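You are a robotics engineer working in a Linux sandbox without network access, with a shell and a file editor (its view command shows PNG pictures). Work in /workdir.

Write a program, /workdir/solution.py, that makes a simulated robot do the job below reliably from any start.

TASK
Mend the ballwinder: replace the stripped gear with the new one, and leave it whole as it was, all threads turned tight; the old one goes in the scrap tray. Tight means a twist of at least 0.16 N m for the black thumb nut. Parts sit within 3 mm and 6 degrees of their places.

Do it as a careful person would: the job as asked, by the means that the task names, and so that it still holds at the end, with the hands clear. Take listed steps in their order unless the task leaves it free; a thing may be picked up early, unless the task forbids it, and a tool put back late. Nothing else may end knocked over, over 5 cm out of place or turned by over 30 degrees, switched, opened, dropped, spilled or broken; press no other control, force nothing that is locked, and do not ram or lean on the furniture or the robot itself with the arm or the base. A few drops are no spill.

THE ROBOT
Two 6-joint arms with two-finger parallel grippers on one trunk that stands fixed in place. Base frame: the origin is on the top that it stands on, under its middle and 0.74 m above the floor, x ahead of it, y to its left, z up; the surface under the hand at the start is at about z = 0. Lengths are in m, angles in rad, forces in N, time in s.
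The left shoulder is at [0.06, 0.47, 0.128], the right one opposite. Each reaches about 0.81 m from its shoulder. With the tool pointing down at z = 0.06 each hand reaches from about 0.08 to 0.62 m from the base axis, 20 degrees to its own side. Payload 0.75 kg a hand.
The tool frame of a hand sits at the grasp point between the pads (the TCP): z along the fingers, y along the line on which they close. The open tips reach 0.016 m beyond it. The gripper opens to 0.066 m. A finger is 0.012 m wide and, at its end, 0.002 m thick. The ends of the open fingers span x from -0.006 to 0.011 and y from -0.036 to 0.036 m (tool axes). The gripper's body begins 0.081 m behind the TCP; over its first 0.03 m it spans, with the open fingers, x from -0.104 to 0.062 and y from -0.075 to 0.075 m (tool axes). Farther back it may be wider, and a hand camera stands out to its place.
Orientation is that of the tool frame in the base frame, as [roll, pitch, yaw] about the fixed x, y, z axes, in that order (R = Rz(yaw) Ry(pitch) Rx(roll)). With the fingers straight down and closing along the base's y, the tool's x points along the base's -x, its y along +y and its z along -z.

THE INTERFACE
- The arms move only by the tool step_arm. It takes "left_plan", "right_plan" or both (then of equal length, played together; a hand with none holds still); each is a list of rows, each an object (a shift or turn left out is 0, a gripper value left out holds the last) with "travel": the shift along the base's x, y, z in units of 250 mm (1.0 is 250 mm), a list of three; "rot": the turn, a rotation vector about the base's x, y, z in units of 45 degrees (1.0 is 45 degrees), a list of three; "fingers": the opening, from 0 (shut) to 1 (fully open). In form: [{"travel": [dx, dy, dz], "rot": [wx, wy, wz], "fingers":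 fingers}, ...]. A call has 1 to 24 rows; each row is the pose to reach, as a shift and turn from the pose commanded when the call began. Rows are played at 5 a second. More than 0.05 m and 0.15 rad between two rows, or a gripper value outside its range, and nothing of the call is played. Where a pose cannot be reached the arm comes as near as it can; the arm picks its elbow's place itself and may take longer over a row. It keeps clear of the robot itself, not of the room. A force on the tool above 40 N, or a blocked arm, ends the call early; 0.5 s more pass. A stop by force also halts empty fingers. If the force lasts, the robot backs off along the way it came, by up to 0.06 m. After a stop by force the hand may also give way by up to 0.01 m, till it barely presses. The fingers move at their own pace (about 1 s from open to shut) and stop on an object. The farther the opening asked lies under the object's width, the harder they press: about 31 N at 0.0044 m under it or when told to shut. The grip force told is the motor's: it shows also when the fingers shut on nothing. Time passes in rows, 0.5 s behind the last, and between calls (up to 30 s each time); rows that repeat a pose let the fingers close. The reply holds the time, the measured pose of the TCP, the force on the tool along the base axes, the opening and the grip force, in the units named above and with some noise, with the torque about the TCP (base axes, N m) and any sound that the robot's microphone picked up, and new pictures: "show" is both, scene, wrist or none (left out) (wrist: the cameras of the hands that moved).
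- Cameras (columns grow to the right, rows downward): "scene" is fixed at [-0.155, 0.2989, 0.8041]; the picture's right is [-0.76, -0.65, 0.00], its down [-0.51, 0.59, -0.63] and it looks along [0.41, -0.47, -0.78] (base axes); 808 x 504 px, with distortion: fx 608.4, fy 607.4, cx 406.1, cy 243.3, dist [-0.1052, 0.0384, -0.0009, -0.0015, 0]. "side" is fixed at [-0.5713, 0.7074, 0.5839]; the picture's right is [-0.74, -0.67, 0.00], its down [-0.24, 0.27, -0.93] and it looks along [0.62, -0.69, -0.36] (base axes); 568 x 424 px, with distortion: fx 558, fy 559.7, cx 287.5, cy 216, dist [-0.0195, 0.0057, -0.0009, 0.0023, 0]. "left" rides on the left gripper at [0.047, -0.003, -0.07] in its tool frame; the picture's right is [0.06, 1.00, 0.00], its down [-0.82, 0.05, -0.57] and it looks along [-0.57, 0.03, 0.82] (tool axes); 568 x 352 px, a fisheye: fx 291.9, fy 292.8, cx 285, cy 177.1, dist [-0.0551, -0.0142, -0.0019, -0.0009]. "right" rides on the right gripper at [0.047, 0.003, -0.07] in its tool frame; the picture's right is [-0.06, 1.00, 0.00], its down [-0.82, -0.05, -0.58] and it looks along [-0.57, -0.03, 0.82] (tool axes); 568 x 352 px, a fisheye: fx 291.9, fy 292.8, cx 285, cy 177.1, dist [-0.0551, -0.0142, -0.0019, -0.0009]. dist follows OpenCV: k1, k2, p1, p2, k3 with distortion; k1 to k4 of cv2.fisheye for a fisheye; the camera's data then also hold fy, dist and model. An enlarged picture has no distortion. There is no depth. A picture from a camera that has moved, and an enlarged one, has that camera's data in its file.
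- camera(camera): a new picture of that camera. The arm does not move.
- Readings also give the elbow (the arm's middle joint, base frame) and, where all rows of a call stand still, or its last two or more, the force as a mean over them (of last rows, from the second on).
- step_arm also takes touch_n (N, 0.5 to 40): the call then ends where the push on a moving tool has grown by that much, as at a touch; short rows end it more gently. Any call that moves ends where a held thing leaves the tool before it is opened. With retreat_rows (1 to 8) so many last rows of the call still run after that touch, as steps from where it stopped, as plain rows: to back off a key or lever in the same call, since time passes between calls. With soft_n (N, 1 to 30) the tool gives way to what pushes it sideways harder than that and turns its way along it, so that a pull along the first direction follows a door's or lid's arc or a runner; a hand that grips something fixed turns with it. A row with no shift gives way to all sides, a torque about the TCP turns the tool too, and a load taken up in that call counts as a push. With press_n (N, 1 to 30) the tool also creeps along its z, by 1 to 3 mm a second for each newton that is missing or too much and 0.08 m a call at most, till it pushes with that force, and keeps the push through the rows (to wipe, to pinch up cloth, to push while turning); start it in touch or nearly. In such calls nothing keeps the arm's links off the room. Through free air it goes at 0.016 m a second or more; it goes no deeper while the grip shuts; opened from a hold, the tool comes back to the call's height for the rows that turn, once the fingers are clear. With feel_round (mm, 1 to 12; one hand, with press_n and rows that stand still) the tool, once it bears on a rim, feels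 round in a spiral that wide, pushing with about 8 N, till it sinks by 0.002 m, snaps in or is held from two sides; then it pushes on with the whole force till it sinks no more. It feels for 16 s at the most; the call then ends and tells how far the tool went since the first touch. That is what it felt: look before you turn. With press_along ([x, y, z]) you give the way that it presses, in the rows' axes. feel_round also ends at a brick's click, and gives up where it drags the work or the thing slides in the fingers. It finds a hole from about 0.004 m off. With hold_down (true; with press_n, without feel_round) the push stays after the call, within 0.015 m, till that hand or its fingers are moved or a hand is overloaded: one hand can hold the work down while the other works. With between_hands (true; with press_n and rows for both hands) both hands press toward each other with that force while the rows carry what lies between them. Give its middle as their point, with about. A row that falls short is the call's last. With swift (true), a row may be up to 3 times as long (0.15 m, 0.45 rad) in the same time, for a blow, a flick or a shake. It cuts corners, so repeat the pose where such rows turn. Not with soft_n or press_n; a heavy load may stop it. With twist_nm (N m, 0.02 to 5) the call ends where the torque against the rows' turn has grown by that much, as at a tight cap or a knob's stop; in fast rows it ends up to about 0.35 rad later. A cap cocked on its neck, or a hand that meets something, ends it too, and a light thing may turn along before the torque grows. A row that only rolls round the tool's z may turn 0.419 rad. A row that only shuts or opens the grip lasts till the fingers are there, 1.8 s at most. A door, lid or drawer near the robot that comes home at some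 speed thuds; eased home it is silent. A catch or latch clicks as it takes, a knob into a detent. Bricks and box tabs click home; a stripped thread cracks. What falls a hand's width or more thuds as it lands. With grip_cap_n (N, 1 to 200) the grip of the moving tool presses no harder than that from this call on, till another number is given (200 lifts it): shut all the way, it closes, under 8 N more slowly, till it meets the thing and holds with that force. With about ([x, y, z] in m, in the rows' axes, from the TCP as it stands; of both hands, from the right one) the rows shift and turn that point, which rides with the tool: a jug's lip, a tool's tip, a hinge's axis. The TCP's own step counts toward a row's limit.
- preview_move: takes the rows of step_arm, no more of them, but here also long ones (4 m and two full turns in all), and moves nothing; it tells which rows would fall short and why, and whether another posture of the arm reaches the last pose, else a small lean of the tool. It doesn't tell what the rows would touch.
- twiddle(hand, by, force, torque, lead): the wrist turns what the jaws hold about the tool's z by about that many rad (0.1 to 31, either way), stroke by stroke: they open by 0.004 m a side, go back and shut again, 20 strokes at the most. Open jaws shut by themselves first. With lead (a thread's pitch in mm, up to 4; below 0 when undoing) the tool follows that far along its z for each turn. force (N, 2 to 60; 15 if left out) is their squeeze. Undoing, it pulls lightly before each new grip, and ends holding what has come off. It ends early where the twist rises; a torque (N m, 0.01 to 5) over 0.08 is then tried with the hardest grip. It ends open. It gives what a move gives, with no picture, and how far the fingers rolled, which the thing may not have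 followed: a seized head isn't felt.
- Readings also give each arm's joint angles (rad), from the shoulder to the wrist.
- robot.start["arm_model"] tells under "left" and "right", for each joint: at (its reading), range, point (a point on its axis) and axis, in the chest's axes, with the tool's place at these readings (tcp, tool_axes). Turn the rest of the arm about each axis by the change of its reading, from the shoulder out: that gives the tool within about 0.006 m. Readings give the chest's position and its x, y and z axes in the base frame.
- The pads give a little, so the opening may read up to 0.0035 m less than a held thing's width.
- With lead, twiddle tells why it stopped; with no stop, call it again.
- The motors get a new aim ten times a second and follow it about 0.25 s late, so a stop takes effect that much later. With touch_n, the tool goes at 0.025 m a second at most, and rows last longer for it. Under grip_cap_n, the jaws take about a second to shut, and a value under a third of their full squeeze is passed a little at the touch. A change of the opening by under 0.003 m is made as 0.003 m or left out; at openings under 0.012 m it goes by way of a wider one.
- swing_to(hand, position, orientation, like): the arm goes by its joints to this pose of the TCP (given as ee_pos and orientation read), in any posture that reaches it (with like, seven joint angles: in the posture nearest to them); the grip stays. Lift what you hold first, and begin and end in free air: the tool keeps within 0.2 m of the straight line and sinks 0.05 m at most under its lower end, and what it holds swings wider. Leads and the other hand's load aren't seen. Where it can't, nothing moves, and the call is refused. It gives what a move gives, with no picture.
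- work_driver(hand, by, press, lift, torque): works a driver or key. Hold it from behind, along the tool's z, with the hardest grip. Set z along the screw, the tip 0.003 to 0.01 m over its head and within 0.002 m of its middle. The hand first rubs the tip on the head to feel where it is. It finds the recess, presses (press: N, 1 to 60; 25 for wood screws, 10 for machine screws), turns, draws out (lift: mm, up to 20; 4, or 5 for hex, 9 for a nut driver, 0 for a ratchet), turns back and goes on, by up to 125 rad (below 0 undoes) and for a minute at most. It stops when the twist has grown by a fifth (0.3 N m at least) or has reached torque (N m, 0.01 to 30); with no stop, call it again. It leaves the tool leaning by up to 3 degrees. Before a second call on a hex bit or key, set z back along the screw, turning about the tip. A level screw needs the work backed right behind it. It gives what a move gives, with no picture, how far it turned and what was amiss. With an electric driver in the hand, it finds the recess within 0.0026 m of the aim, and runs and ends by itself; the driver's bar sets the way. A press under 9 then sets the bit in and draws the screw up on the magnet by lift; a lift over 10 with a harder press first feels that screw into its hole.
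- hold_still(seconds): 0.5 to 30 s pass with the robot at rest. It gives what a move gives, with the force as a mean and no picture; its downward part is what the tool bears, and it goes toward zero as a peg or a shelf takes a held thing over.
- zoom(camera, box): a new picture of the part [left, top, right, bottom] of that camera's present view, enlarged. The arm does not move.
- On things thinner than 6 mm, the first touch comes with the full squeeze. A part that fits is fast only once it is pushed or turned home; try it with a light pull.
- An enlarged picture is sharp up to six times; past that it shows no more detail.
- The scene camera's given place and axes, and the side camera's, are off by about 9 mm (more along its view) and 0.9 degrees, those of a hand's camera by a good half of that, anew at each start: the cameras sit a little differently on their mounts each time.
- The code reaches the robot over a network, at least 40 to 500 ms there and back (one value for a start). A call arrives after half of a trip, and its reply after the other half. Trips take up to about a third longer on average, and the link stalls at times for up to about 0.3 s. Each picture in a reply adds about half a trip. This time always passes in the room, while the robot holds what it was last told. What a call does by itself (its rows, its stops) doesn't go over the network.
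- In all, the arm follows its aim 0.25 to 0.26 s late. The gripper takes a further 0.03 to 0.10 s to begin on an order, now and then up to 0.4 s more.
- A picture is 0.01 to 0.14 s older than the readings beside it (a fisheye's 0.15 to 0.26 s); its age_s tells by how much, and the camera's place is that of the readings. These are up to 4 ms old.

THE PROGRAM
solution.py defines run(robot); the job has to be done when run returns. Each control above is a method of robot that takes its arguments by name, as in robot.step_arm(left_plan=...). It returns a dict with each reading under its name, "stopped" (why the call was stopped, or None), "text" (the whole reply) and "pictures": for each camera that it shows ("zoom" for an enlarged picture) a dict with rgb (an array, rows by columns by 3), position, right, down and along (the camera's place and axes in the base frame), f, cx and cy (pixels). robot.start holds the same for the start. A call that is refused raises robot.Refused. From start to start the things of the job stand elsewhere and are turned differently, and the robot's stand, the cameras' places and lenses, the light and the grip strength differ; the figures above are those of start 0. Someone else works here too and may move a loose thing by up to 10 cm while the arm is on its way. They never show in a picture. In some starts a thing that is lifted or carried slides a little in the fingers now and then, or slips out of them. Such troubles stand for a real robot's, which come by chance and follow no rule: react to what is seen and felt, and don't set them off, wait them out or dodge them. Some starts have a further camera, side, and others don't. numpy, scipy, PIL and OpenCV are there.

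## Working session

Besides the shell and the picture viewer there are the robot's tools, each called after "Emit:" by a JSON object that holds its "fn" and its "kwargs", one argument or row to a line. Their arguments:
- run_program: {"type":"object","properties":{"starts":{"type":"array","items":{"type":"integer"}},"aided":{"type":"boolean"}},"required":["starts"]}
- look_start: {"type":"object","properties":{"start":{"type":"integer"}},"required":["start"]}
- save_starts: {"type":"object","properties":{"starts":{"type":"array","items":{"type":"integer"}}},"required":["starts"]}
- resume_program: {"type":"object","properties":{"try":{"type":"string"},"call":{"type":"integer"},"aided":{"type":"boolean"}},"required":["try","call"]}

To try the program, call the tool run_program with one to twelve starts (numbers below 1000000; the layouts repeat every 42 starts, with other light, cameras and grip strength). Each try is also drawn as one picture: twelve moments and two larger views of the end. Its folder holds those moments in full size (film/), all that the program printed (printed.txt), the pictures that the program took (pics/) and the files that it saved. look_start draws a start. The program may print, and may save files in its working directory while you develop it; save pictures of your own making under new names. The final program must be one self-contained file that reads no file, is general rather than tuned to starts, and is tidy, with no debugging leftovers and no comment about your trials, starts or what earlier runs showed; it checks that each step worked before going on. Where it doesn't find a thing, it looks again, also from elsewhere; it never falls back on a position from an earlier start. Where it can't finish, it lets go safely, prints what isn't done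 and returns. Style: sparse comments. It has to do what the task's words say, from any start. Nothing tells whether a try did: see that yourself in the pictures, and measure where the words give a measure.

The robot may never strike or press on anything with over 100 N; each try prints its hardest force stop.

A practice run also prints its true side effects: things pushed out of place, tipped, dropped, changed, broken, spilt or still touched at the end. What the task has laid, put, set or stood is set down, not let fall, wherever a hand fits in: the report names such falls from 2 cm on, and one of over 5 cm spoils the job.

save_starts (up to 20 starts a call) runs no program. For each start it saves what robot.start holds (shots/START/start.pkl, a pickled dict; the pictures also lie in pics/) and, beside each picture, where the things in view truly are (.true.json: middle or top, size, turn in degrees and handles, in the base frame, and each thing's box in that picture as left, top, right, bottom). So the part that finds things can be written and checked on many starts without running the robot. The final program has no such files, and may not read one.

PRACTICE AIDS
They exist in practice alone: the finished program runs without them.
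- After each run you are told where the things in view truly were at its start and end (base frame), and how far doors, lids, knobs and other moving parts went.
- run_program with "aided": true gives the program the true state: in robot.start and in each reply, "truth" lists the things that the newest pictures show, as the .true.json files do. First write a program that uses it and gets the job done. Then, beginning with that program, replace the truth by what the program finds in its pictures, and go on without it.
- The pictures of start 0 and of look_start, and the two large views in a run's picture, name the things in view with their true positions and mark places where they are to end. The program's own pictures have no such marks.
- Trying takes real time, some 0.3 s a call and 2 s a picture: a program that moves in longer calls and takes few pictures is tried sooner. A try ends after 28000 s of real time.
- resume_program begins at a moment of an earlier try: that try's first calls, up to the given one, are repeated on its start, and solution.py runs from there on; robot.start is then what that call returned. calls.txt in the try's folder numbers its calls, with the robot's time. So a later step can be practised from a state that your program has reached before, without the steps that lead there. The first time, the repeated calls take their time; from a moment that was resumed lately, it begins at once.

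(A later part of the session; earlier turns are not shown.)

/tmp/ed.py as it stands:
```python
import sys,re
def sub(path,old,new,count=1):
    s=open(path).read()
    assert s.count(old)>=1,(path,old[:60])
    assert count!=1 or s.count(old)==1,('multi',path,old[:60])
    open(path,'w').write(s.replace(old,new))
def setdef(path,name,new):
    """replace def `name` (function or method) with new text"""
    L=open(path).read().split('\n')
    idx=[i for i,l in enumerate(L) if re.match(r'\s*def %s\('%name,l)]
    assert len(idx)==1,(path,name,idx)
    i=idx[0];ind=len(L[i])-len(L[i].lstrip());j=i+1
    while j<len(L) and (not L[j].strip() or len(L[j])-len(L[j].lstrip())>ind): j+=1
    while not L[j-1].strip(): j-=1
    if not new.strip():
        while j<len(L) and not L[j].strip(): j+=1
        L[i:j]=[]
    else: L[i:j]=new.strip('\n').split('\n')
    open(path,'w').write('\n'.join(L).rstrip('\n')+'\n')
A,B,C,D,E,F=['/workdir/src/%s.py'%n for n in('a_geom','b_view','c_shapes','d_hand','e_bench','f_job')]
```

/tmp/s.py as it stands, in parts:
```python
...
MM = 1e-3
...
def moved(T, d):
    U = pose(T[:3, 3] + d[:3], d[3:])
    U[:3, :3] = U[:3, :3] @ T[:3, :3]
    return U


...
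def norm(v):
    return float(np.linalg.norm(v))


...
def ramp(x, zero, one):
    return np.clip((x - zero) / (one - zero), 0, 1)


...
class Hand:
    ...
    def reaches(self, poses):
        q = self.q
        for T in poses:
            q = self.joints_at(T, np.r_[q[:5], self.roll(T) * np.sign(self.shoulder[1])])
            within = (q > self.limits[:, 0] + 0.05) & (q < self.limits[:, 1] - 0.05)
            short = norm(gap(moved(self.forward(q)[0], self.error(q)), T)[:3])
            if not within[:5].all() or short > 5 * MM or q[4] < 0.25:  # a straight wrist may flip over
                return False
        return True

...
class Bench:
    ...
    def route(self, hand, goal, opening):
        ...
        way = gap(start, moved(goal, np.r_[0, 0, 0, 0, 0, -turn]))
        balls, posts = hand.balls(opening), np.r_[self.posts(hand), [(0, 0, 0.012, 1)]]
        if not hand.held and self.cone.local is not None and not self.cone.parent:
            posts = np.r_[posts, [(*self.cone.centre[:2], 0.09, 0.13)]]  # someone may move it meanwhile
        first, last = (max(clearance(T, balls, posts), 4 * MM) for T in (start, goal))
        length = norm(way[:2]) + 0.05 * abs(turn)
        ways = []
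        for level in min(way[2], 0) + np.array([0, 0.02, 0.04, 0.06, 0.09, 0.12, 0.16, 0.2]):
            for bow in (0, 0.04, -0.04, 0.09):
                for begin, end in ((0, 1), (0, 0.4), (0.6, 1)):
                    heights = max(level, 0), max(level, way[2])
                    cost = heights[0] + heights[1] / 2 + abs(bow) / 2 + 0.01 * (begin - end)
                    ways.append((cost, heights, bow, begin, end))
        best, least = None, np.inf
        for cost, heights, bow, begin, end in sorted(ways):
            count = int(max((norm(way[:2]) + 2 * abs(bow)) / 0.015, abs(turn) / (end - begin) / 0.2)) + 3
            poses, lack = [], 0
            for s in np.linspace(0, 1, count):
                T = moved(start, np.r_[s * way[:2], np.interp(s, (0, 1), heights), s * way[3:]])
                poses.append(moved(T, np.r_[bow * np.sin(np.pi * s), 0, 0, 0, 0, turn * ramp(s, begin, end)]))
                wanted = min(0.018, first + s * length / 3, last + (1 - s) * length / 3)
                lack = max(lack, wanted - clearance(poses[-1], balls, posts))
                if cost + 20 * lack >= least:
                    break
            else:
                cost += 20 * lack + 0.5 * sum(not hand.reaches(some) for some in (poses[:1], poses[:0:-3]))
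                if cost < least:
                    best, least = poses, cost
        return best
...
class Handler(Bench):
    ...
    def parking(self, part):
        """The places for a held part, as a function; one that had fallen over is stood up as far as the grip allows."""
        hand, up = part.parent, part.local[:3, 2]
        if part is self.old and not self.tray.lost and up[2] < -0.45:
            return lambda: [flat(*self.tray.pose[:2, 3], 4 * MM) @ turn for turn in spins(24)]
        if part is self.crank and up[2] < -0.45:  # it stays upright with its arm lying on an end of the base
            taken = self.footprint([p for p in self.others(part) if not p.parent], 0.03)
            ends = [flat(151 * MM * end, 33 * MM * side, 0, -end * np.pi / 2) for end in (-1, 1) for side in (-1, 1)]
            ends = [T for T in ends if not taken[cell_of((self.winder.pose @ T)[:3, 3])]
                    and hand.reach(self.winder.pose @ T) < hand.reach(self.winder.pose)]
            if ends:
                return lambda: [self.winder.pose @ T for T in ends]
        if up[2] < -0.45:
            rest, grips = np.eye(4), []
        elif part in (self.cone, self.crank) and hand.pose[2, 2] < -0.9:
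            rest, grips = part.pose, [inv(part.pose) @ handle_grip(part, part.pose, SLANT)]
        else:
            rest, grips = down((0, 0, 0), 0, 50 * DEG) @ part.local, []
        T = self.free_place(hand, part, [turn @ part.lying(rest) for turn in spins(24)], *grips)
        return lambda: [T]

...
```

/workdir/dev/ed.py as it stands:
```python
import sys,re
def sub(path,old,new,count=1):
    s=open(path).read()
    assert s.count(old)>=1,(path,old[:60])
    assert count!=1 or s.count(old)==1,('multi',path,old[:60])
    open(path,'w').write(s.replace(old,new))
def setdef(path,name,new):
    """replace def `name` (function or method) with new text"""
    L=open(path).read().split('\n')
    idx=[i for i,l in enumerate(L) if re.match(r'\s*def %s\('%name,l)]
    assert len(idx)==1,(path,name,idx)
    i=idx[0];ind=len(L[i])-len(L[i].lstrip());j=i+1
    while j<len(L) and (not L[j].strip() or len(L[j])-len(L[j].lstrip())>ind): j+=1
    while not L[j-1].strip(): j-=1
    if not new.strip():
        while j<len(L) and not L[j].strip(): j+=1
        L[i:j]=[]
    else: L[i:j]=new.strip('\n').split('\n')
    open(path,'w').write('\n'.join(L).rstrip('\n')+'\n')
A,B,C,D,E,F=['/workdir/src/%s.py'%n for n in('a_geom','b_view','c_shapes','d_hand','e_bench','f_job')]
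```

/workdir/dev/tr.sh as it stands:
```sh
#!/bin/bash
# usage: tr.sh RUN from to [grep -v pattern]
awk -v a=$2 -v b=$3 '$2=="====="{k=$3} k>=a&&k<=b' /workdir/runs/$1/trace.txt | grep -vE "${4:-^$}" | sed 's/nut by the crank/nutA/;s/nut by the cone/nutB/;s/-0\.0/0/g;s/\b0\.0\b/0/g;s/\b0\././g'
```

```bash
cd /workdir && python3 - <<'E'
import sys; sys.path.insert(0,'dev')
from ed import *
sub(D,'''            if not within[:5].all() or short > 5 * MM or q[4] < 0.25:  # a straight wrist may flip over
''','''            bent = q[4] * np.cos(q[3]) > 0.25  # a straight wrist may flip over
            if not (within[:5].all() and bent) or short > 5 * MM:
''')
E
grep -n "DROP\|=====" runs/049_start51/trace.txt; dev/tr.sh 049_start51 3 3 'sink|look' | cut -c1-200 | head -n 120
```

```text
1:0 ===== 0 survey the table t=0 real=0
16:33 ===== 1 take off the cone t=41 real=40
48:94 ===== 2 take off the nut by the cone t=123 real=168
133:256 ===== 3 take off the crank t=342 real=425
163:307 DROP crank [-116.4 24.9 95.8]
340:554 ===== 4 take off the nut by the crank t=713 real=983
421:701 ===== 5 take off the bridge t=923 real=1207
453:749 ===== 6 scrap the stripped gear t=977 real=1263
492:804 ===== 7 fit the new gear t=1046 real=1328
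552:891 ===== 8 fit the bridge t=1146 real=1429
567:918 DROP bridge [19.9 -119.9 34.0]
619:988 ===== 9 tighten the nut by the crank t=1272 real=1556
633:1010 DROP nut by the crank [-128.4 19.0 71.4]
743:1203 ===== 10 tighten the nut by the cone t=1564 real=1893
867:1431 ===== 11 fit the crank t=1879 real=2300
908:1502 ===== 12 fit the cone t=1961 real=2395
948:1573 ===== 13 move the hands clear t=2041 real=2495
256 ===== 3 take off the crank t=342 real=425
257 route left [163.2 32.1 88.1] roll 2.4 lack 0 z [132.2 132.2]
266 route right [164.1 -90.3 126.0] roll -1.3 lack 0 z [263.8 126.0]
271 locate crank [0 .8 -.4 .4 .3 .9] .66 .49 True true-est [-1 -.1 .5] tilt 0
276 locate crank [.2 -.4 -.6 -.5 0 -.4] .72 .46 True true-est [-.6 .1 1.1] tilt 0
280 locate crank [-.2 .3 .9 .2 .9 .1] .56 .56 True true-est [-.9 .2 .6] tilt 0
280 hand round r tip [-45.9 .1 51.7] ax [-.5 .2] roll -1.3 F [-.2 .7 3.2] Tz .02 op 38.9
281 hand shut r tip [-46.3 .2 51.3] ax [-.5 .2] roll -1.3 F [.3 -1.0 3.9] Tz 02 op 18.9
285 hand push l tip [65.0 1.7 47.7] ax [-.2 -27.9] roll 2.4 F [-.4 -.2 19.2] Tz 05 op 0
285 hand up r tip [-46.3 .2 51.3] ax [-.5 .2] roll -1.3 F [.3 -1.0 3.9] Tz 02 op 18.9
286 hand up r tip [-46.3 .2 51.3] ax [-.5 .2] roll -1.3 F [.9 .3 1.0] Tz .00 op 18.9
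287 hand up r tip [-46.4 .2 51.3] ax [-.5 .1] roll -1.3 F [.1 -1.6 -.2] Tz .01 op 18.9
288 hand up r tip [-46.2 .3 51.5] ax [-.4 .1] roll -1.3 F [-.1 -3.7 -3.2] Tz 03 op 18.9
289 hand up r tip [-46.1 .3 52.0] ax [-.4 .1] roll -1.3 F [-.7 -4.2 -6.1] Tz .03 op 18.9
290 hand up r tip [-45.9 .1 51.9] ax [-.4 0] roll -1.3 F [-.5 -2.4 -6.7] Tz .03 op 18.9
291 hand up r tip [-45.8 .1 51.9] ax [-.4 0] roll -1.3 F [-1.0 -2.9 -9.8] Tz .00 op 18.9
292 hand up r tip [-45.8 0 51.9] ax [-.4 0] roll -1.3 F [-.6 -5.8 -13.2] Tz 04 op 18.9
293 !! step_arm heard: pop
293 hand up r tip [-44.9 -.4 56.2] ax [-.2 .1] roll -1.3 F [-1.1 -10.8 -7.2] Tz .01 op 18.9
294 hand up r tip [-44.9 -.6 57.0] ax [-.5 .1] roll -1.3 F [-2.1 -9.2 -8.7] Tz .06 op 18.9
295 hand up r tip [-44.7 -.8 63.4] ax [-.3 .5] roll -1.3 F [-2.5 -9.2 -6.9] Tz .07 op 18.9
296 hand up r tip [-35.0 -3.5 79.2] ax [.3 3.3] roll -1.3 F [1.1 2.0 -3.5] Tz 01 op 18.9
301 route left [210.0 380.0 260.0] roll -.2 lack 0 z [112.9 260.0]
306 locate crank [-.4 -.1 0 -.8 -.8 2.1] .74 .47 True true-est [-1 -.2 -.4] tilt 4
306 route right [130.0 -191.4 58.4] roll .2 lack 0 z [115.4 98.4]
307 DROP crank [-116.4 24.9 95.8]
308 SETBACK the crank slipped out of the fingers
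310 route right [210.0 -380.0 260.0] roll .2 lack 0 z [156.7 260.0]
313 route right [130.7 -201.1 125.0] roll 0 lack 0 z [262.6 125.0]
318 locate crank [-.1 -.1 -16.4 .3 -.2 3.3] .01 .00 False true-est [-45.9 138.5 -50.7] tilt 90
318 route right [210.0 -380.0 260.0] roll .2 lack 0 z [119.4 260.0]
321 route right [45.1 -196.4 134.8] roll 0 lack 0 z [261.7 134.8]
326 spot crank [-99.0 -7.9 -83.7 -23.0 88.7 50.9] tilt 91 .99 .92 true-est [.4 -3.3 -1.4] tilt 90
326 spot crank [-99.0 -7.9 -83.7 -23.0 88.7 50.9] tilt 91 .98 .92 true-est [.4 -3.3 -1.4] tilt 90
326 spot crank [-99.0 -7.9 -83.7 -23.0 88.8 50.9] tilt 91 .73 .92 true-est [.4 -3.3 -1.4] tilt 90
326 locate crank [0 0 0 0 0 0] .00 .00 False true-est [-45 138.7 -67] tilt 90
326 route right [41.8 -165.9 70.3] roll 0 lack 0 z [134.2 70.3]
331 spot crank [-.4 .2 .3 -.1 -.8 .1] tilt 91 1.00 .90 true-est [.3 -3.7 -1.6] tilt 90
331 spot crank [-.4 .2 .3 -.1 -.8 .1] tilt 91 .77 .89 true-est [.3 -3.7 -1.6] tilt 90
331 spot crank [-14.5 44.6 -14.6 105.3 63.5 120.5] tilt 9 .76 .45 true-est [9.6 -11 -9.2] tilt 90
331 locate crank [0 0 0 0 0 0] .00 .00 False true-est [-45 138.7 -67] tilt 90
331 route right [30.2 -112.9 71.3] roll -.9 lack 0 z [70.3 71.3]
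336 locate crank [1.6 .3 -1.4 -1.8 .3 -1.7] .61 .44 True true-est [-.9 -.6 .7] tilt 90
340 locate crank [.8 .2 .3 .7 1.7 .6] .59 .51 True true-est [6 -5.8 .2] tilt 90
344 locate crank [-.2 -1.3 -.8 3.5 1.0 1.6] .65 .55 True true-est [7.3 -6.4 -.9] tilt 90
345 hand round r tip [-74.5 133.6 4.3] ax [13.7 14.1] roll -.9 F [-1.0 4.7 -.5] Tz .01 op 38.9
346 hand shut r tip [-74.5 133.3 4.3] ax [13.4 14.3] roll -.8 F [-.7 5.0 -.1] Tz .00 op 15.4
346 hand up r tip [-74.5 133.3 4.3] ax [13.4 14.3] roll -.8 F [-.7 5.0 -.1] Tz .00 op 15.4
350 locate crank [-.6 -.1 .3 -.4 .2 .1] .58 .55 True true-est [6.8 -6.7 -1.7] tilt 91
350 place crank [287.3 -142.5] 66 30
350 route right [265.6 -91.9 59.9] roll 0 lack 0 z [99.9 99.9]
355 locate crank [-.1 0 .2 .1 -1.0 0] .54 .56 True true-est [8.7 1 .8] tilt 91
372 locate crank [.8 1.3 .1 .2 -.5 .4] .69 .55 True true-est [9 1.1 .8] tilt 90
373 route right [248.9 -162.9 125.0] roll 0 lack 0 z [46.7 125.0]
378 spot crank [-6.2 1.2 2.9 -2.3 -4.4 -3.0] tilt 91 .72 .88 true-est [1.3 0 -.4] tilt 90
378 spot crank [-6.2 1.2 2.9 -2.3 -4.4 -3.0] tilt 91 .72 .88 true-est [1.3 0 -.3] tilt 90
378 spot crank [-19.8 59.3 1.3 -24.1 -3.7 174.3] tilt 101 .62 .47 true-est [5.9 -4 -.7] tilt 90
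378 locate crank [.1 0 -2.5 -.1 .1 0] .33 .00 False true-est [-20 -94.2 -64.5] tilt 90
378 route right [261.8 -133.8 69.3] roll 0 lack 0 z [125.6 69.3]
383 spot crank [.5 .1 -.5 0 1.1 .2] tilt 91 .78 .82 true-est [1.2 .9 .1] tilt 90
383 spot crank [.5 .1 -.5 0 1.1 .2] tilt 91 .78 .81 true-est [1.2 .9 .1] tilt 90
383 spot crank [-13.2 58.2 -2.2 -26.8 1.4 177.3] tilt 99 .64 .45 true-est [5.6 -2.8 -.2] tilt 90
383 locate crank [0 0 -4.0 0 0 0] .23 .00 False true-est [-19.9 -94.3 -62.9] tilt 90
383 route right [269.8 -77.3 70.0] roll -.1 lack 0 z [71.5 70.0]
388 locate crank [-1.1 -2.1 -2.2 2.3 2.2 0] .69 .43 True true-est [1.1 1.3 .8] tilt 90
393 locate crank [.2 0 1.2 2.0 .2 .3] .68 .47 True true-est [1.2 1.8 -1.4] tilt 90
397 locate crank [-.7 -.3 .6 -1.3 2.4 -.5] .67 .44 True true-est [1.5 1.3 -1.6] tilt 90
399 hand round r tip [-49.8 -101.6 6.3] ax [-20.8 -33.5] roll -.1 F [-2.9 -4.4 1.0] Tz .01 op 38.9
400 hand shut r tip [-49.7 -101.5 6.3] ax [-20.8 -33.4] roll -.1 F [-2.8 -3.7 .8] Tz 01 op 15.4
400 hand up r tip [-49.7 -101.5 6.3] ax [-20.8 -33.4] roll -.1 F [-2.8 -3.7 .8] Tz 01 op 15.4
404 locate crank [-1.3 .2 .7 -.2 .4 -1.4] .57 .50 True true-est [.4 2.1 -1.9] tilt 90
404 route right [122.0 -148.0 84.4] roll -1.4 lack 18 z [34.8 84.4]
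409 locate crank [-.2 .5 .6 .2 -1.4 .5] .63 .34 True true-est [4.5 -52.7 -2.4] tilt 4
410 SETBACK something is in the way under the crank
411 !! step_arm stopped in row 1 (right hand): the force on the tool passed its limit at 48 N (the readings are from after the stop)=
414 locate crank [-6.5 .8 2.6 .8 9.9 .1] .64 .37 True true-est [4.2 -54.5 -3.3] tilt 7
414 route right [122.9 -148.6 80.4] roll -1.4 lack 0 z [74.7 80.4]
419 locate crank [.3 -.2 -.1 -.3 -.3 .1] .59 .33 True true-est [4.1 -55.8 -2] tilt 3
420 !! step_arm stopped in row 4 (right hand): the force on the tool passed its limit at 46 N (the readings are from after the stop)=
421 SETBACK something is in the way under the crank
427 locate crank [.2 -.1 0 -.1 -.2 -.2] .55 .34 True true-est [3.5 -55.1 -1.5] tilt 3
427 route right [122.8 -148.6 80.9] roll -1.4 lack 0 z [74.5 80.9]
431 locate crank [-.6 .3 .2 .3 .6 .6] .68 .34 True true-est [3.5 -55.8 -1.9] tilt 2
432 !! step_arm stopped in row 5 (right hand): the force on the tool passed its limit at 41 N (the readings are from after the stop)=
433 SETBACK something is in the way under the crank
439 locate crank [-.1 0 -.1 .3 1.3 -.7] .60 .33 True true-est [3.8 -54.5 -1.3] tilt 2
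439 route right [122.1 -148.5 80.2] roll -1.4 lack 0 z [74.2 80.2]
443 locate crank [.4 -.2 -.1 -.1 -.4 -.5] .62 .32 True true-est [4.3 -54.9 -1.9] tilt 3
444 !! step_arm stopped in row 5 (right hand): the force on the tool passed its limit at 40 N (the readings are from after the stop)=
445 SETBACK something is in the way under the crank
451 locate crank [.1 0 .1 -.4 -1.4 .7] .55 .34 True true-est [3.5 -55.7 -1.5] tilt 4
451 route right [123.1 -148.6 80.7] roll -1.4 lack 0 z [74.3 80.7]
455 locate crank [.3 -.2 -.1 -.1 -.3 -.4] .58 .32 True true-est [4 -55.1 -2.3] tilt 2
456 !! step_arm stopped in row 4 (right hand): the force on the tool passed its limit at 40 N (the readings are from after the stop)=
457 SETBACK something is in the way under the crank
463 locate crank [-.4 .1 -.1 .5 1.8 -.8] .54 .34 True true-est [4.5 -53.7 -1.4] tilt 2
463 route right [121.2 -148.5 80.5] roll -1.4 lack 0 z [73.7 80.5]
467 locate crank [.2 -.1 .1 -.4 -1.4 .7] .61 .32 True true-est [3.9 -55.7 -1.6] tilt 3
468 !! step_arm stopped in row 5 (right hand): the force on the tool passed its limit at 41 N (the readings are from after the stop)=
470 SETBACK something is in the way under the crank
476 locate crank [-.5 .4 .3 .7 -.5 -1.0] .60 .33 True true-est [3.6 -55.1 -1.7] tilt 2
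476 route right [122.5 -148.6 80.1] roll -1.4 lack 0 z [74.2 80.1]
480 locate crank [.6 -.5 -.4 -.7 .3 .8] .56 .33 True true-est [4.1 -55.1 -1.8] tilt 2
481 SETBACK something is in the way under the crank
487 locate crank [0 0 0 -.2 -.4 .3] .46 .34 True true-est [4.3 -54 -1.4] tilt 2
487 route right [122.9 -148.7 81.1] roll -1.4 lack 0 z [73.0 81.1]
491 locate crank [-.1 .1 0 .2 .2 -.1] .56 .34 True true-est [4 -54.8 -1.2] tilt 2
492 SETBACK something is in the way under the crank
499 locate crank [-.1 0 0 -.1 .3 .6] .45 .33 True true-est [4.1 -54.1 -1.8] tilt 2
499 route right [123.2 -148.7 80.9] roll -1.4 lack 0 z [73.4 80.9]
503 locate crank [-.4 .3 .2 .3 .3 .3] .61 .33 True true-est [4.3 -55.8 -1.9] tilt 2
504 SETBACK something is in the way under the crank
510 locate crank [.4 -.3 -.1 -.5 -.5 .3] .43 .32 True true-est [3.8 -54.1 -1.6] tilt 2
510 route right [123.8 -148.7 81.0] roll -1.4 lack 0 z [73.1 81.0]
514 locate crank [0 0 -.1 .3 .4 -.9] .59 .33 True true-est [3.7 -55.4 -1.1] tilt 2
515 SETBACK something is in the way under the crank
521 locate crank [0 0 0 -.2 -.3 .4] .47 .34 True true-est [4.7 -54.1 -1.2] tilt 3
521 route right [189.3 -148.9 81.0] roll -1.2 lack 0 z [112.0 112.0]
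526 locate crank [-.4 .2 0 .6 1.4 -.7] .67 .38 True true-est [16.3 -52.2 -2.1] tilt 2
540 locate crank [.8 -1.0 0 .3 0 .6] .04 .00 False true-est [20.9 -53.4 -6.1] tilt 10
```

```bash
cd /workdir && cat dev/stub_drop.py dev/stub.py; cat dev/ed.py; grep -h " route " runs/04[0-9]_*/trace.txt | awk '{for(i=1;i<=NF;i++) if($i=="lack") print $(i+1)}' | sort -n | uniq -c | tr '\n' ';'
```

```text
import sys; sys.path.insert(0,'/workdir/dev')
from drive import *
PLANS={42:{2:.5,7:.4,9:.7},50:{2:.3,5:.5,12:.5},44:{4:.5,7:.6,10:.3},64:{4:.6,7:.3,11:.5},
       59:{1:.3,7:.9,10:.6},51:{3:.7,8:.3,9:.9},69:{5:.4,8:.95,9:.3},66:{4:.1,6:.1,12:.9}}
def run(robot): drive(robot,first=dropper(PLANS.get(int(os.getcwd().split("start")[-1]),{})))
import sys; sys.path.insert(0,'/workdir/dev')
from drive import *
def run(robot): drive(robot)
import sys,re
def sub(path,old,new,count=1):
    s=open(path).read()
    assert s.count(old)>=1,(path,old[:60])
    assert count!=1 or s.count(old)==1,('multi',path,old[:60])
    open(path,'w').write(s.replace(old,new))
def setdef(path,name,new):
    """replace def `name` (function or method) with new text"""
    L=open(path).read().split('\n')
    idx=[i for i,l in enumerate(L) if re.match(r'\s*def %s\('%name,l)]
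    assert len(idx)==1,(path,name,idx)
    i=idx[0];ind=len(L[i])-len(L[i].lstrip());j=i+1
    while j<len(L) and (not L[j].strip() or len(L[j])-len(L[j].lstrip())>ind): j+=1
    while not L[j-1].strip(): j-=1
    if not new.strip():
        while j<len(L) and not L[j].strip(): j+=1
        L[i:j]=[]
    else: L[i:j]=new.strip('\n').split('\n')
    open(path,'w').write('\n'.join(L).rstrip('\n')+'\n')
A,B,C,D,E,F=['/workdir/src/%s.py'%n for n in('a_geom','b_view','c_shapes','d_hand','e_bench','f_job')]
   2532 0;     54 1;      4 2;      1 9;      1 13;      2 18;      1 19;      1 27;
```

```bash
cd /workdir && python3 - <<'E'
import sys; sys.path.insert(0,'dev')
from ed import *
sub(E,'''            for bow in (0, 0.04, -0.04, 0.09):
''','''            for bow in ((0, 0), (0.04, 0), (-0.04, 0), (0.09, 0), (0, hand.shoulder[1] / 5)):
''')
sub(E,'abs(bow) / 2 + 0.01','norm(bow) / 2 + 0.01')
sub(E,'2 * abs(bow)) / 0.015','2 * norm(bow)) / 0.015')
sub(E,'''                T = moved(start, np.r_[s * way[:2], np.interp(s, (0, 1), heights), s * way[3:]])
                poses.append(moved(T, np.r_[bow * np.sin(np.pi * s), 0, 0, 0, 0, turn * ramp(s, begin, end)]))
''','''                across = s * way[:2] + np.sin(np.pi * s) * np.array(bow)
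                T = moved(start, np.r_[across, np.interp(s, (0, 1), heights), s * way[3:]])
                poses.append(moved(T, np.r_[0, 0, 0, 0, 0, turn * ramp(s, begin, end)]))
''')
sub(F,'''        if part is self.crank and up[2] < -0.45:  # it stays upright with its arm lying on an end of the base
''','''        if part is self.crank and up[2] < -0.45 and self.setbacks < 3:  # its arm rests on an end of the base
''')
E
python3 dev/build.py /tmp/s.py; cat src/a_geom.py | head -90; cp dev/stub.py solution.py
```

```text
unused globals set()
1846 lines; longest 125
from itertools import chain

import cv2
import numpy as np
from scipy.linalg import block_diag
from scipy.spatial import ConvexHull
from scipy.spatial.transform import Rotation

MM = 1e-3
DEG = np.pi / 180


# ---------------------------------------------------------------- poses

def pose(p=(0, 0, 0), w=(0, 0, 0)):
    T = np.eye(4)
    T[:3, :3] = cv2.Rodrigues(np.array(w, float))[0]
    T[:3, 3] = p
    return T


def inv(T):
    U = np.eye(4)
    U[:3, :3] = T[:3, :3].T
    U[:3, 3] = -T[:3, :3].T @ T[:3, 3]
    return U


def apply(T, P):
    return np.asarray(P) @ T[:3, :3].T + T[:3, 3]


def rotvec(R):
    return Rotation.from_matrix(R[:3, :3]).as_rotvec()


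def gap(A, B):
    """Shift and turn, in outer axes, that lead from pose A to pose B."""
    return np.r_[B[:3, 3] - A[:3, 3], rotvec(B[:3, :3] @ A[:3, :3].T)]


def moved(T, d):
    U = pose(T[:3, 3] + d[:3], d[3:])
    U[:3, :3] = U[:3, :3] @ T[:3, :3]
    return U


def raised(T, dz):
    return pose((0, 0, dz)) @ T


def flat(x, y, z=0.0, yaw=0.0):
    return pose((x, y, z), (0, 0, yaw))


def down(p, yaw, lean=0.0):
    """Tool pose with the fingers down, leaning toward yaw, where the camera looks too."""
    return flat(*p, yaw) @ pose(w=(0, np.pi - lean, 0))


def yaw_of(T):
    return np.arctan2(T[1, 0], T[0, 0])


def heading(T):
    return np.arctan2(-T[0, 1], T[1, 1])


def tilt_of(T):
    return np.arccos(np.clip(T[2, 2], -1, 1))


def spins(count):
    return [flat(0, 0, 0, 2 * np.pi * i / count) for i in range(count)]


def wrap(a, period=2 * np.pi):
    return (a + period / 2) % period - period / 2


def norm(v):
    return float(np.linalg.norm(v))


def sigmas(mm, degrees):
    return np.r_[np.broadcast_to(mm, 3) * MM, np.broadcast_to(degrees, 3) * DEG]
```

Emit:
{"fn": "run_program", "kwargs": {
  "starts": [126,127,128,129,130,131,132,133,134,135,136,137],
  "aided": true
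}}

```text
start 126: the program ran to its end; ended at 1279 s after 1237 calls; force stops 0; side effects: none; picture: runs/050_start126/film.png
truly, at the start (base frame, m): large drive gear middle [0.14, 0.097, 0.035], turned -90.0 degrees; spindle pinion middle [0.14, 0.009, 0.035], turned -90.0 degrees; new gear middle [0.114, -0.157, 0.01], turned -24.0 degrees; bridge plate middle [0.14, 0.05, 0.042], turned -90.0 degrees; black thumb nut middle [0.14, 0.15, 0.052], turned -90.0 degrees; black thumb nut middle [0.14, -0.05, 0.052], turned -90.0 degrees; ballwinder crank middle [0.119, 0.097, 0.073], turned -90.0 degrees; winding cone middle [0.14, 0.009, 0.094], turned -90.0 degrees; stripped gear middle [0.14, 0.041, 0.028], turned -90.0 degrees; scrap tray top [0.249, -0.297, 0.004], turned -79.0 degrees; leaflet middle [0.445, 0.062, 0.133], turned -74.0 degrees; scrap tray middle [0.249, -0.297, 0.013], turned -79.0 degrees; ballwinder base middle [0.14, 0.05, 0.029], turned -90.0 degrees
truly, at the end (base frame, m): large drive gear middle [0.139, 0.094, 0.035], turned -89.0 degrees; spindle pinion middle [0.138, 0.006, 0.035], turned -75.0 degrees; new gear middle [0.138, 0.039, 0.028], turned -16.0 degrees; bridge plate middle [0.139, 0.047, 0.042], turned -91.0 degrees; black thumb nut middle [0.14, 0.147, 0.052], turned 153.0 degrees; black thumb nut middle [0.137, -0.053, 0.052], turned -138.0 degrees; ballwinder crank middle [0.119, 0.094, 0.073], turned -91.0 degrees; winding cone middle [0.138, 0.006, 0.094], turned 37.0 degrees; stripped gear middle [0.251, -0.295, 0.014], turned -144.0 degrees; scrap tray top [0.249, -0.297, 0.004], turned -79.0 degrees; scrap tray middle [0.249, -0.297, 0.013], turned -79.0 degrees; ballwinder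 base middle [0.138, 0.047, 0.029], turned -91.0 degrees; leaflet middle [0.445, 0.062, 0.133], turned -74.0 degrees
ALL DONE
real 1934

start 127: the program ran to its end; ended at 1524 s after 1264 calls; force stops 0; side effects: none; picture: runs/050_start127/film.png
truly, at the start (base frame, m): large drive gear middle [0.14, 0.097, 0.035], turned -90.0 degrees; spindle pinion middle [0.14, 0.009, 0.035], turned -90.0 degrees; new gear middle [0.078, -0.241, 0.01], turned -66.0 degrees; bridge plate middle [0.14, 0.05, 0.042], turned -90.0 degrees; black thumb nut middle [0.14, 0.15, 0.052], turned -90.0 degrees; black thumb nut middle [0.14, -0.05, 0.052], turned -90.0 degrees; ballwinder crank middle [0.119, 0.097, 0.073], turned -90.0 degrees; winding cone middle [0.14, 0.009, 0.094], turned -90.0 degrees; stripped gear middle [0.14, 0.041, 0.028], turned -90.0 degrees; scrap tray top [0.221, -0.237, 0.004], turned -95.0 degrees; leaflet middle [0.446, -0.018, 0.133], turned -74.0 degrees; scrap tray middle [0.221, -0.237, 0.013], turned -95.0 degrees; ballwinder base middle [0.14, 0.05, 0.029], turned -90.0 degrees
truly, at the end (base frame, m): large drive gear middle [0.138, 0.098, 0.035], turned -90.0 degrees; spindle pinion middle [0.137, 0.01, 0.035], turned -100.0 degrees; new gear middle [0.137, 0.043, 0.028], turned -60.0 degrees; bridge plate middle [0.137, 0.051, 0.042], turned -90.0 degrees; black thumb nut middle [0.137, 0.151, 0.052], turned -56.0 degrees; black thumb nut middle [0.138, -0.049, 0.052], turned 113.0 degrees; ballwinder crank middle [0.117, 0.098, 0.073], turned -90.0 degrees; winding cone middle [0.137, 0.01, 0.094], turned 34.0 degrees; stripped gear middle [0.221, -0.238, 0.014], turned -174.0 degrees; scrap tray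 top [0.221, -0.237, 0.004], turned -95.0 degrees; scrap tray middle [0.221, -0.237, 0.013], turned -95.0 degrees; ballwinder base middle [0.137, 0.051, 0.029], turned -90.0 degrees
ALL DONE
real 2192

start 128: the program ran to its end; ended at 1187 s after 1202 calls; force stops 0; side effects: none; picture: runs/050_start128/film.png
truly, at the start (base frame, m): large drive gear middle [0.14, 0.097, 0.035], turned -90.0 degrees; spindle pinion middle [0.14, 0.009, 0.035], turned -90.0 degrees; new gear middle [0.046, -0.149, 0.01], turned -136.0 degrees; bridge plate middle [0.14, 0.05, 0.042], turned -90.0 degrees; black thumb nut middle [0.14, 0.15, 0.052], turned -90.0 degrees; black thumb nut middle [0.14, -0.05, 0.052], turned -90.0 degrees; ballwinder crank middle [0.119, 0.097, 0.073], turned -90.0 degrees; winding cone middle [0.14, 0.009, 0.094], turned -90.0 degrees; stripped gear middle [0.14, 0.041, 0.028], turned -90.0 degrees; scrap tray top [0.227, -0.246, 0.004], turned -122.0 degrees; leaflet middle [0.405, 0.084, 0.133], turned -79.0 degrees; ballwinder base middle [0.14, 0.05, 0.029], turned -90.0 degrees; scrap tray middle [0.227, -0.246, 0.013], turned -122.0 degrees
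truly, at the end (base frame, m): large drive gear middle [0.139, 0.092, 0.035], turned -88.0 degrees; spindle pinion middle [0.138, 0.005, 0.035], turned -89.0 degrees; new gear middle [0.138, 0.037, 0.028], turned -153.0 degrees; bridge plate middle [0.139, 0.045, 0.042], turned -90.0 degrees; black thumb nut middle [0.138, 0.146, 0.052], turned 146.0 degrees; black thumb nut middle [0.138, -0.054, 0.052], turned 86.0 degrees; ballwinder crank middle [0.118, 0.092, 0.073], turned -90.0 degrees; winding cone middle [0.138, 0.005, 0.094], turned 37.0 degrees; stripped gear middle [0.227, -0.245, 0.014], turned -171.0 degrees; scrap tray top [0.227, -0.246, 0.004], turned -122.0 degrees; scrap tray middle [0.227, -0.246, 0.013], turned -122.0 degrees; leaflet middle [0.405, 0.084, 0.133], turned -79.0 degrees; ballwinder base middle [0.138, 0.046, 0.029], turned -90.0 degrees
ALL DONE
real 1841

start 129: the program ran to its end; ended at 1528 s after 1236 calls; force stops 0; side effects: none; picture: runs/050_start129/film.png
truly, at the start (base frame, m): large drive gear middle [0.14, 0.097, 0.035], turned -90.0 degrees; spindle pinion middle [0.14, 0.009, 0.035], turned -90.0 degrees; new gear middle [0.034, -0.158, 0.01], turned -20.0 degrees; bridge plate middle [0.14, 0.05, 0.042], turned -90.0 degrees; black thumb nut middle [0.14, 0.15, 0.052], turned -90.0 degrees; black thumb nut middle [0.14, -0.05, 0.052], turned -90.0 degrees; ballwinder crank middle [0.119, 0.097, 0.073], turned -90.0 degrees; winding cone middle [0.14, 0.009, 0.094], turned -90.0 degrees; stripped gear middle [0.14, 0.041, 0.028], turned -90.0 degrees; scrap tray top [0.172, -0.243, 0.004], turned -173.0 degrees; leaflet middle [0.394, 0.01, 0.133], turned -103.0 degrees;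 scrap tray middle [0.172, -0.243, 0.013], turned -173.0 degrees; ballwinder base middle [0.14, 0.05, 0.029], turned -90.0 degrees
truly, at the end (base frame, m): large drive gear middle [0.14, 0.097, 0.035], turned -90.0 degrees; spindle pinion middle [0.139, 0.009, 0.035], turned -74.0 degrees; new gear middle [0.139, 0.041, 0.028], turned 3.0 degrees; bridge plate middle [0.14, 0.049, 0.042], turned -90.0 degrees; black thumb nut middle [0.139, 0.15, 0.052], turned 26.0 degrees; black thumb nut middle [0.139, -0.05, 0.052], turned -7.0 degrees; ballwinder crank middle [0.119, 0.097, 0.073], turned -91.0 degrees; winding cone middle [0.139, 0.009, 0.094], turned 18.0 degrees; stripped gear middle [0.171, -0.242, 0.014], turned -95.0 degrees; scrap tray top [0.172, -0.243, 0.004], turned -173.0 degrees; scrap tray middle [0.172, -0.243, 0.013], turned -173.0 degrees; ballwinder base middle [0.139, 0.05, 0.029], turned -90.0 degrees; leaflet middle [0.394, 0.01, 0.133], turned -103.0 degrees
ALL DONE
real 2186

start 130: the program ran to its end; ended at 1171 s after 1191 calls; force stops 0; side effects: none; picture: runs/050_start130/film.png
truly, at the start (base frame, m): large drive gear middle [0.14, 0.097, 0.035], turned -90.0 degrees; spindle pinion middle [0.14, 0.009, 0.035], turned -90.0 degrees; new gear middle [0.012, -0.23, 0.01], turned -110.0 degrees; bridge plate middle [0.14, 0.05, 0.042], turned -90.0 degrees; black thumb nut middle [0.14, 0.15, 0.052], turned -90.0 degrees; black thumb nut middle [0.14, -0.05, 0.052], turned -90.0 degrees; ballwinder crank middle [0.119, 0.097, 0.073], turned -90.0 degrees; winding cone middle [0.14, 0.009, 0.094], turned -90.0 degrees; stripped gear middle [0.14, 0.041, 0.028], turned -90.0 degrees; scrap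 tray top [0.187, -0.295, 0.004], turned -92.0 degrees; leaflet middle [0.401, 0.071, 0.133], turned -74.0 degrees; scrap tray middle [0.187, -0.295, 0.013], turned -92.0 degrees; ballwinder base middle [0.14, 0.05, 0.029], turned -90.0 degrees
truly, at the end (base frame, m): large drive gear middle [0.138, 0.096, 0.035], turned -90.0 degrees; spindle pinion middle [0.137, 0.008, 0.035], turned -87.0 degrees; new gear middle [0.137, 0.04, 0.028], turned -132.0 degrees; bridge plate middle [0.138, 0.048, 0.042], turned -90.0 degrees; black thumb nut middle [0.138, 0.149, 0.052], turned 139.0 degrees; black thumb nut middle [0.137, -0.051, 0.052], turned 111.0 degrees; ballwinder crank middle [0.117, 0.096, 0.073], turned -90.0 degrees; winding cone middle [0.137, 0.008, 0.094], turned 39.0 degrees; stripped gear middle [0.19, -0.294, 0.014], turned -159.0 degrees; scrap tray top [0.187, -0.295, 0.004], turned -92.0 degrees; scrap tray middle [0.187, -0.295, 0.013], turned -92.0 degrees; leaflet middle [0.401, 0.071, 0.133], turned -74.0 degrees; ballwinder base middle [0.137, 0.049, 0.029], turned -90.0 degrees
ALL DONE
real 1822

start 131: the program ran to its end; ended at 1637 s after 1228 calls; force stops 0; side effects: none; picture: runs/050_start131/film.png
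truly, at the start (base frame, m): large drive gear middle [0.14, 0.097, 0.035], turned -90.0 degrees; spindle pinion middle [0.14, 0.009, 0.035], turned -90.0 degrees; new gear middle [0.104, -0.134, 0.01], turned -67.0 degrees; bridge plate middle [0.14, 0.05, 0.042], turned -90.0 degrees; black thumb nut middle [0.14, 0.15, 0.052], turned -90.0 degrees; black thumb nut middle [0.14, -0.05, 0.052], turned -90.0 degrees; ballwinder crank middle [0.119, 0.097, 0.073], turned -90.0 degrees; winding cone middle [0.14, 0.009, 0.094], turned -90.0 degrees; stripped gear middle [0.14, 0.041, 0.028], turned -90.0 degrees; scrap tray top [0.233, -0.199, 0.004], turned -79.0 degrees; leaflet middle [0.346, 0.116, 0.133], turned -86.0 degrees; scrap tray middle [0.233, -0.199, 0.013], turned -79.0 degrees; ballwinder base middle [0.14, 0.05, 0.029], turned -90.0 degrees
truly, at the end (base frame, m): large drive gear middle [0.139, 0.095, 0.035], turned -90.0 degrees; spindle pinion middle [0.139, 0.008, 0.035], turned -75.0 degrees; new gear middle [0.139, 0.04, 0.028], turned -48.0 degrees; bridge plate middle [0.139, 0.048, 0.042], turned -90.0 degrees; black thumb nut middle [0.14, 0.149, 0.052], turned 141.0 degrees; black thumb nut middle [0.138, -0.051, 0.052], turned 123.0 degrees; ballwinder crank middle [0.118, 0.095, 0.073], turned -90.0 degrees; winding cone middle [0.139, 0.008, 0.094], turned 28.0 degrees; stripped gear middle [0.234, -0.198, 0.014], turned -159.0 degrees; scrap tray top [0.233, -0.199, 0.004], turned -79.0 degrees; scrap tray middle [0.233, -0.199, 0.013], turned -79.0 degrees; leaflet middle [0.346, 0.116, 0.133], turned -86.0 degrees; ballwinder base middle [0.139, 0.049, 0.029], turned -91.0 degrees
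ALL DONE
real 2310

start 132: the program ran to its end; ended at 1389 s after 1179 calls; force stops 0; side effects: none; picture: runs/050_start132/film.png
truly, at the start (base frame, m): large drive gear middle [0.14, 0.097, 0.035], turned -90.0 degrees; spindle pinion middle [0.14, 0.009, 0.035], turned -90.0 degrees; new gear middle [0.085, -0.155, 0.01], turned 76.0 degrees; bridge plate middle [0.14, 0.05, 0.042], turned -90.0 degrees; black thumb nut middle [0.14, 0.15, 0.052], turned -90.0 degrees; black thumb nut middle [0.14, -0.05, 0.052], turned -90.0 degrees; ballwinder crank middle [0.119, 0.097, 0.073], turned -90.0 degrees; winding cone middle [0.14, 0.009, 0.094], turned -90.0 degrees; stripped gear middle [0.14, 0.041, 0.028], turned -90.0 degrees; scrap tray top [0.104, -0.27, 0.004], turned -64.0 degrees; leaflet middle [0.422, -0.017, 0.133], turned -74.0 degrees; ballwinder base middle [0.14, 0.05, 0.029], turned -90.0 degrees; scrap tray middle [0.104, -0.27, 0.013], turned -64.0 degrees
truly, at the end (base frame, m): large drive gear middle [0.139, 0.091, 0.035], turned -90.0 degrees; spindle pinion middle [0.137, 0.004, 0.035], turned -87.0 degrees; new gear middle [0.138, 0.036, 0.028], turned 95.0 degrees; bridge plate middle [0.138, 0.044, 0.042], turned -91.0 degrees; black thumb nut middle [0.14, 0.145, 0.052], turned 122.0 degrees; black thumb nut middle [0.136, -0.055, 0.052], turned 37.0 degrees; ballwinder crank middle [0.118, 0.092, 0.073], turned -91.0 degrees; winding cone middle [0.137, 0.004, 0.094], turned 35.0 degrees; stripped gear middle [0.105, -0.269, 0.014], turned -144.0 degrees; scrap tray top [0.104, -0.27, 0.004], turned -64.0 degrees; scrap tray middle [0.104, -0.27, 0.013], turned -64.0 degrees; ballwinder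 base middle [0.138, 0.045, 0.029], turned -91.0 degrees
ALL DONE
real 1978

start 133: the program ran to its end; ended at 1265 s after 1192 calls; force stops 0; side effects: none; picture: runs/050_start133/film.png
truly, at the start (base frame, m): large drive gear middle [0.14, 0.097, 0.035], turned -90.0 degrees; spindle pinion middle [0.14, 0.009, 0.035], turned -90.0 degrees; new gear middle [0.096, -0.119, 0.01], turned 103.0 degrees; bridge plate middle [0.14, 0.05, 0.042], turned -90.0 degrees; black thumb nut middle [0.14, 0.15, 0.052], turned -90.0 degrees; black thumb nut middle [0.14, -0.05, 0.052], turned -90.0 degrees; ballwinder crank middle [0.119, 0.097, 0.073], turned -90.0 degrees; winding cone middle [0.14, 0.009, 0.094], turned -90.0 degrees; stripped gear middle [0.14, 0.041, 0.028], turned -90.0 degrees; scrap tray top [0.154, -0.247, 0.004], turned 138.0 degrees; leaflet middle [0.328, 0.072, 0.133], turned -97.0 degrees; scrap tray middle [0.154, -0.247, 0.013], turned 138.0 degrees; ballwinder base middle [0.14, 0.05, 0.029], turned -90.0 degrees
truly, at the end (base frame, m): large drive gear middle [0.137, 0.096, 0.035], turned -87.0 degrees; spindle pinion middle [0.137, 0.008, 0.035], turned -74.0 degrees; new gear middle [0.137, 0.041, 0.028], turned 100.0 degrees; bridge plate middle [0.137, 0.049, 0.042], turned -90.0 degrees; black thumb nut middle [0.137, 0.15, 0.052], turned 152.0 degrees; black thumb nut middle [0.137, -0.05, 0.052], turned -16.0 degrees; ballwinder crank middle [0.116, 0.096, 0.073], turned -90.0 degrees; winding cone middle [0.137, 0.008, 0.094], turned 35.0 degrees; stripped gear middle [0.156, -0.246, 0.014], turned -114.0 degrees; scrap tray top [0.154, -0.247, 0.004], turned 138.0 degrees; scrap tray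 middle [0.154, -0.247, 0.013], turned 138.0 degrees; leaflet middle [0.328, 0.072, 0.133], turned -97.0 degrees; ballwinder base middle [0.137, 0.05, 0.029], turned -90.0 degrees
ALL DONE
real 1899

start 134: the program ran to its end; ended at 1319 s after 1272 calls; force stops 0; side effects: none; picture: runs/050_start134/film.png
truly, at the start (base frame, m): large drive gear middle [0.11, -0.097, 0.035], turned 90.0 degrees; spindle pinion middle [0.11, -0.009, 0.035], turned 90.0 degrees; new gear middle [0.019, 0.115, 0.01], turned -133.0 degrees; bridge plate middle [0.11, -0.05, 0.042], turned 90.0 degrees; black thumb nut middle [0.11, -0.15, 0.052], turned 90.0 degrees; black thumb nut middle [0.11, 0.05, 0.052], turned 90.0 degrees; ballwinder crank middle [0.131, -0.097, 0.073], turned 90.0 degrees; winding cone middle [0.11, -0.009, 0.094], turned 90.0 degrees; stripped gear middle [0.11, -0.041, 0.028], turned 90.0 degrees; scrap tray top [0.204, 0.273, 0.004], turned -29.0 degrees; scrap tray middle [0.204, 0.273, 0.013], turned -29.0 degrees; ballwinder base middle [0.11, -0.05, 0.029], turned 90.0 degrees
truly, at the end (base frame, m): large drive gear middle [0.109, -0.095, 0.035], turned 91.0 degrees; spindle pinion middle [0.109, -0.007, 0.035], turned 80.0 degrees; new gear middle [0.109, -0.039, 0.028], turned -150.0 degrees; bridge plate middle [0.109, -0.048, 0.042], turned 90.0 degrees; black thumb nut middle [0.109, -0.148, 0.052], turned -134.0 degrees; black thumb nut middle [0.109, 0.052, 0.052], turned 54.0 degrees; ballwinder crank middle [0.13, -0.095, 0.073], turned 90.0 degrees; winding cone middle [0.109, -0.007, 0.094], turned -33.0 degrees; stripped gear middle [0.203, 0.272, 0.014], turned 81.0 degrees; scrap tray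 top [0.204, 0.273, 0.004], turned -29.0 degrees; scrap tray middle [0.204, 0.273, 0.013], turned -29.0 degrees; ballwinder base middle [0.109, -0.048, 0.029], turned 90.0 degrees
ALL DONE
real 1981

start 135: the program ran to its end; ended at 1563 s after 1238 calls; force stops 0; side effects: none; picture: runs/050_start135/film.png
truly, at the start (base frame, m): large drive gear middle [0.16, -0.097, 0.035], turned 90.0 degrees; spindle pinion middle [0.16, -0.009, 0.035], turned 90.0 degrees; new gear middle [0.201, 0.239, 0.01], turned 15.0 degrees; bridge plate middle [0.16, -0.05, 0.042], turned 90.0 degrees; black thumb nut middle [0.16, -0.15, 0.052], turned 90.0 degrees; black thumb nut middle [0.16, 0.05, 0.052], turned 90.0 degrees; ballwinder crank middle [0.181, -0.097, 0.073], turned 90.0 degrees; winding cone middle [0.16, -0.009, 0.094], turned 90.0 degrees; stripped gear middle [0.16, -0.041, 0.028], turned 90.0 degrees; scrap tray top [0.02, 0.28, 0.004], turned 96.0 degrees; ballwinder base middle [0.16, -0.05, 0.029], turned 90.0 degrees; scrap tray middle [0.02, 0.28, 0.013], turned 96.0 degrees
truly, at the end (base frame, m): large drive gear middle [0.157, -0.089, 0.035], turned 93.0 degrees; spindle pinion middle [0.154, -0.001, 0.035], turned 82.0 degrees; new gear middle [0.156, -0.034, 0.028], turned 6.0 degrees; bridge plate middle [0.156, -0.041, 0.042], turned 92.0 degrees; black thumb nut middle [0.159, -0.142, 0.052], turned -146.0 degrees; black thumb nut middle [0.152, 0.058, 0.052], turned 47.0 degrees; ballwinder crank middle [0.178, -0.088, 0.073], turned 92.0 degrees; winding cone middle [0.154, -0.001, 0.094], turned -33.0 degrees; stripped gear middle [0.017, 0.276, 0.014], turned 40.0 degrees; scrap tray top [0.02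, 0.28, 0.004], turned 96.0 degrees; scrap tray middle [0.02, 0.28, 0.013], turned 96.0 degrees; ballwinder base middle [0.156, -0.042, 0.029], turned 92.0 degrees
ALL DONE
real 2299

start 136: the program ran to its end; ended at 1831 s after 1242 calls; force stops 0; side effects: none; picture: runs/050_start136/film.png
truly, at the start (base frame, m): large drive gear middle [0.14, 0.097, 0.035], turned -90.0 degrees; spindle pinion middle [0.14, 0.009, 0.035], turned -90.0 degrees; new gear middle [0.055, -0.114, 0.01], turned -113.0 degrees; bridge plate middle [0.14, 0.05, 0.042], turned -90.0 degrees; black thumb nut middle [0.14, 0.15, 0.052], turned -90.0 degrees; black thumb nut middle [0.14, -0.05, 0.052], turned -90.0 degrees; ballwinder crank middle [0.119, 0.097, 0.073], turned -90.0 degrees; winding cone middle [0.14, 0.009, 0.094], turned -90.0 degrees; stripped gear middle [0.14, 0.041, 0.028], turned -90.0 degrees; scrap tray top [0.197, -0.2, 0.004], turned -96.0 degrees; leaflet middle [0.376, 0.111, 0.133], turned -78.0 degrees; scrap tray middle [0.197, -0.2, 0.013], turned -96.0 degrees; ballwinder base middle [0.14, 0.05, 0.029], turned -90.0 degrees
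truly, at the end (base frame, m): large drive gear middle [0.138, 0.093, 0.035], turned -90.0 degrees; spindle pinion middle [0.137, 0.005, 0.035], turned -91.0 degrees; new gear middle [0.137, 0.037, 0.028], turned -84.0 degrees; bridge plate middle [0.138, 0.045, 0.042], turned -90.0 degrees; black thumb nut middle [0.138, 0.146, 0.052], turned 158.0 degrees; black thumb nut middle [0.137, -0.054, 0.052], turned -106.0 degrees; ballwinder crank middle [0.117, 0.093, 0.073], turned -90.0 degrees; winding cone middle [0.137, 0.005, 0.094], turned 19.0 degrees; stripped gear middle [0.199, -0.198, 0.014], turned 140.0 degrees; scrap tray top [0.197, -0.2, 0.004], turned -96.0 degrees; scrap tray middle [0.197, -0.2, 0.013], turned -96.0 degrees; leaflet middle [0.376, 0.111, 0.133], turned -78.0 degrees; ballwinder base middle [0.137, 0.046, 0.029], turned -90.0 degrees
ALL DONE
real 2429

start 137: the program ran to its end; ended at 1587 s after 1244 calls; force stops 0; side effects: none; picture: runs/050_start137/film.png
truly, at the start (base frame, m): large drive gear middle [0.14, 0.097, 0.035], turned -90.0 degrees; spindle pinion middle [0.14, 0.009, 0.035], turned -90.0 degrees; new gear middle [0.088, -0.194, 0.01], turned 153.0 degrees; bridge plate middle [0.14, 0.05, 0.042], turned -90.0 degrees; black thumb nut middle [0.14, 0.15, 0.052], turned -90.0 degrees; black thumb nut middle [0.14, -0.05, 0.052], turned -90.0 degrees; ballwinder crank middle [0.119, 0.097, 0.073], turned -90.0 degrees; winding cone middle [0.14, 0.009, 0.094], turned -90.0 degrees; stripped gear middle [0.14, 0.041, 0.028], turned -90.0 degrees; scrap tray top [0.254, -0.231, 0.004], turned -170.0 degrees; leaflet middle [0.441, 0.085, 0.133], turned -91.0 degrees; scrap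 tray middle [0.254, -0.231, 0.013], turned -170.0 degrees; ballwinder base middle [0.14, 0.05, 0.029], turned -90.0 degrees
truly, at the end (base frame, m): large drive gear middle [0.139, 0.093, 0.035], turned -91.0 degrees; spindle pinion middle [0.138, 0.005, 0.035], turned -85.0 degrees; new gear middle [0.139, 0.038, 0.028], turned 152.0 degrees; bridge plate middle [0.139, 0.045, 0.042], turned -90.0 degrees; black thumb nut middle [0.14, 0.146, 0.052], turned 154.0 degrees; black thumb nut middle [0.137, -0.054, 0.052], turned -131.0 degrees; ballwinder crank middle [0.119, 0.093, 0.073], turned -91.0 degrees; winding cone middle [0.138, 0.005, 0.094], turned 30.0 degrees; stripped gear middle [0.255, -0.23, 0.014], turned -114.0 degrees; scrap tray top [0.254, -0.231, 0.004], turned -170.0 degrees; scrap tray middle [0.254, -0.231, 0.013], turned -170.0 degrees; leaflet middle [0.441, 0.085, 0.133], turned -91.0 degrees; ballwinder base middle [0.139, 0.046, 0.029], turned -91.0 degrees
ALL DONE
real 2227
```

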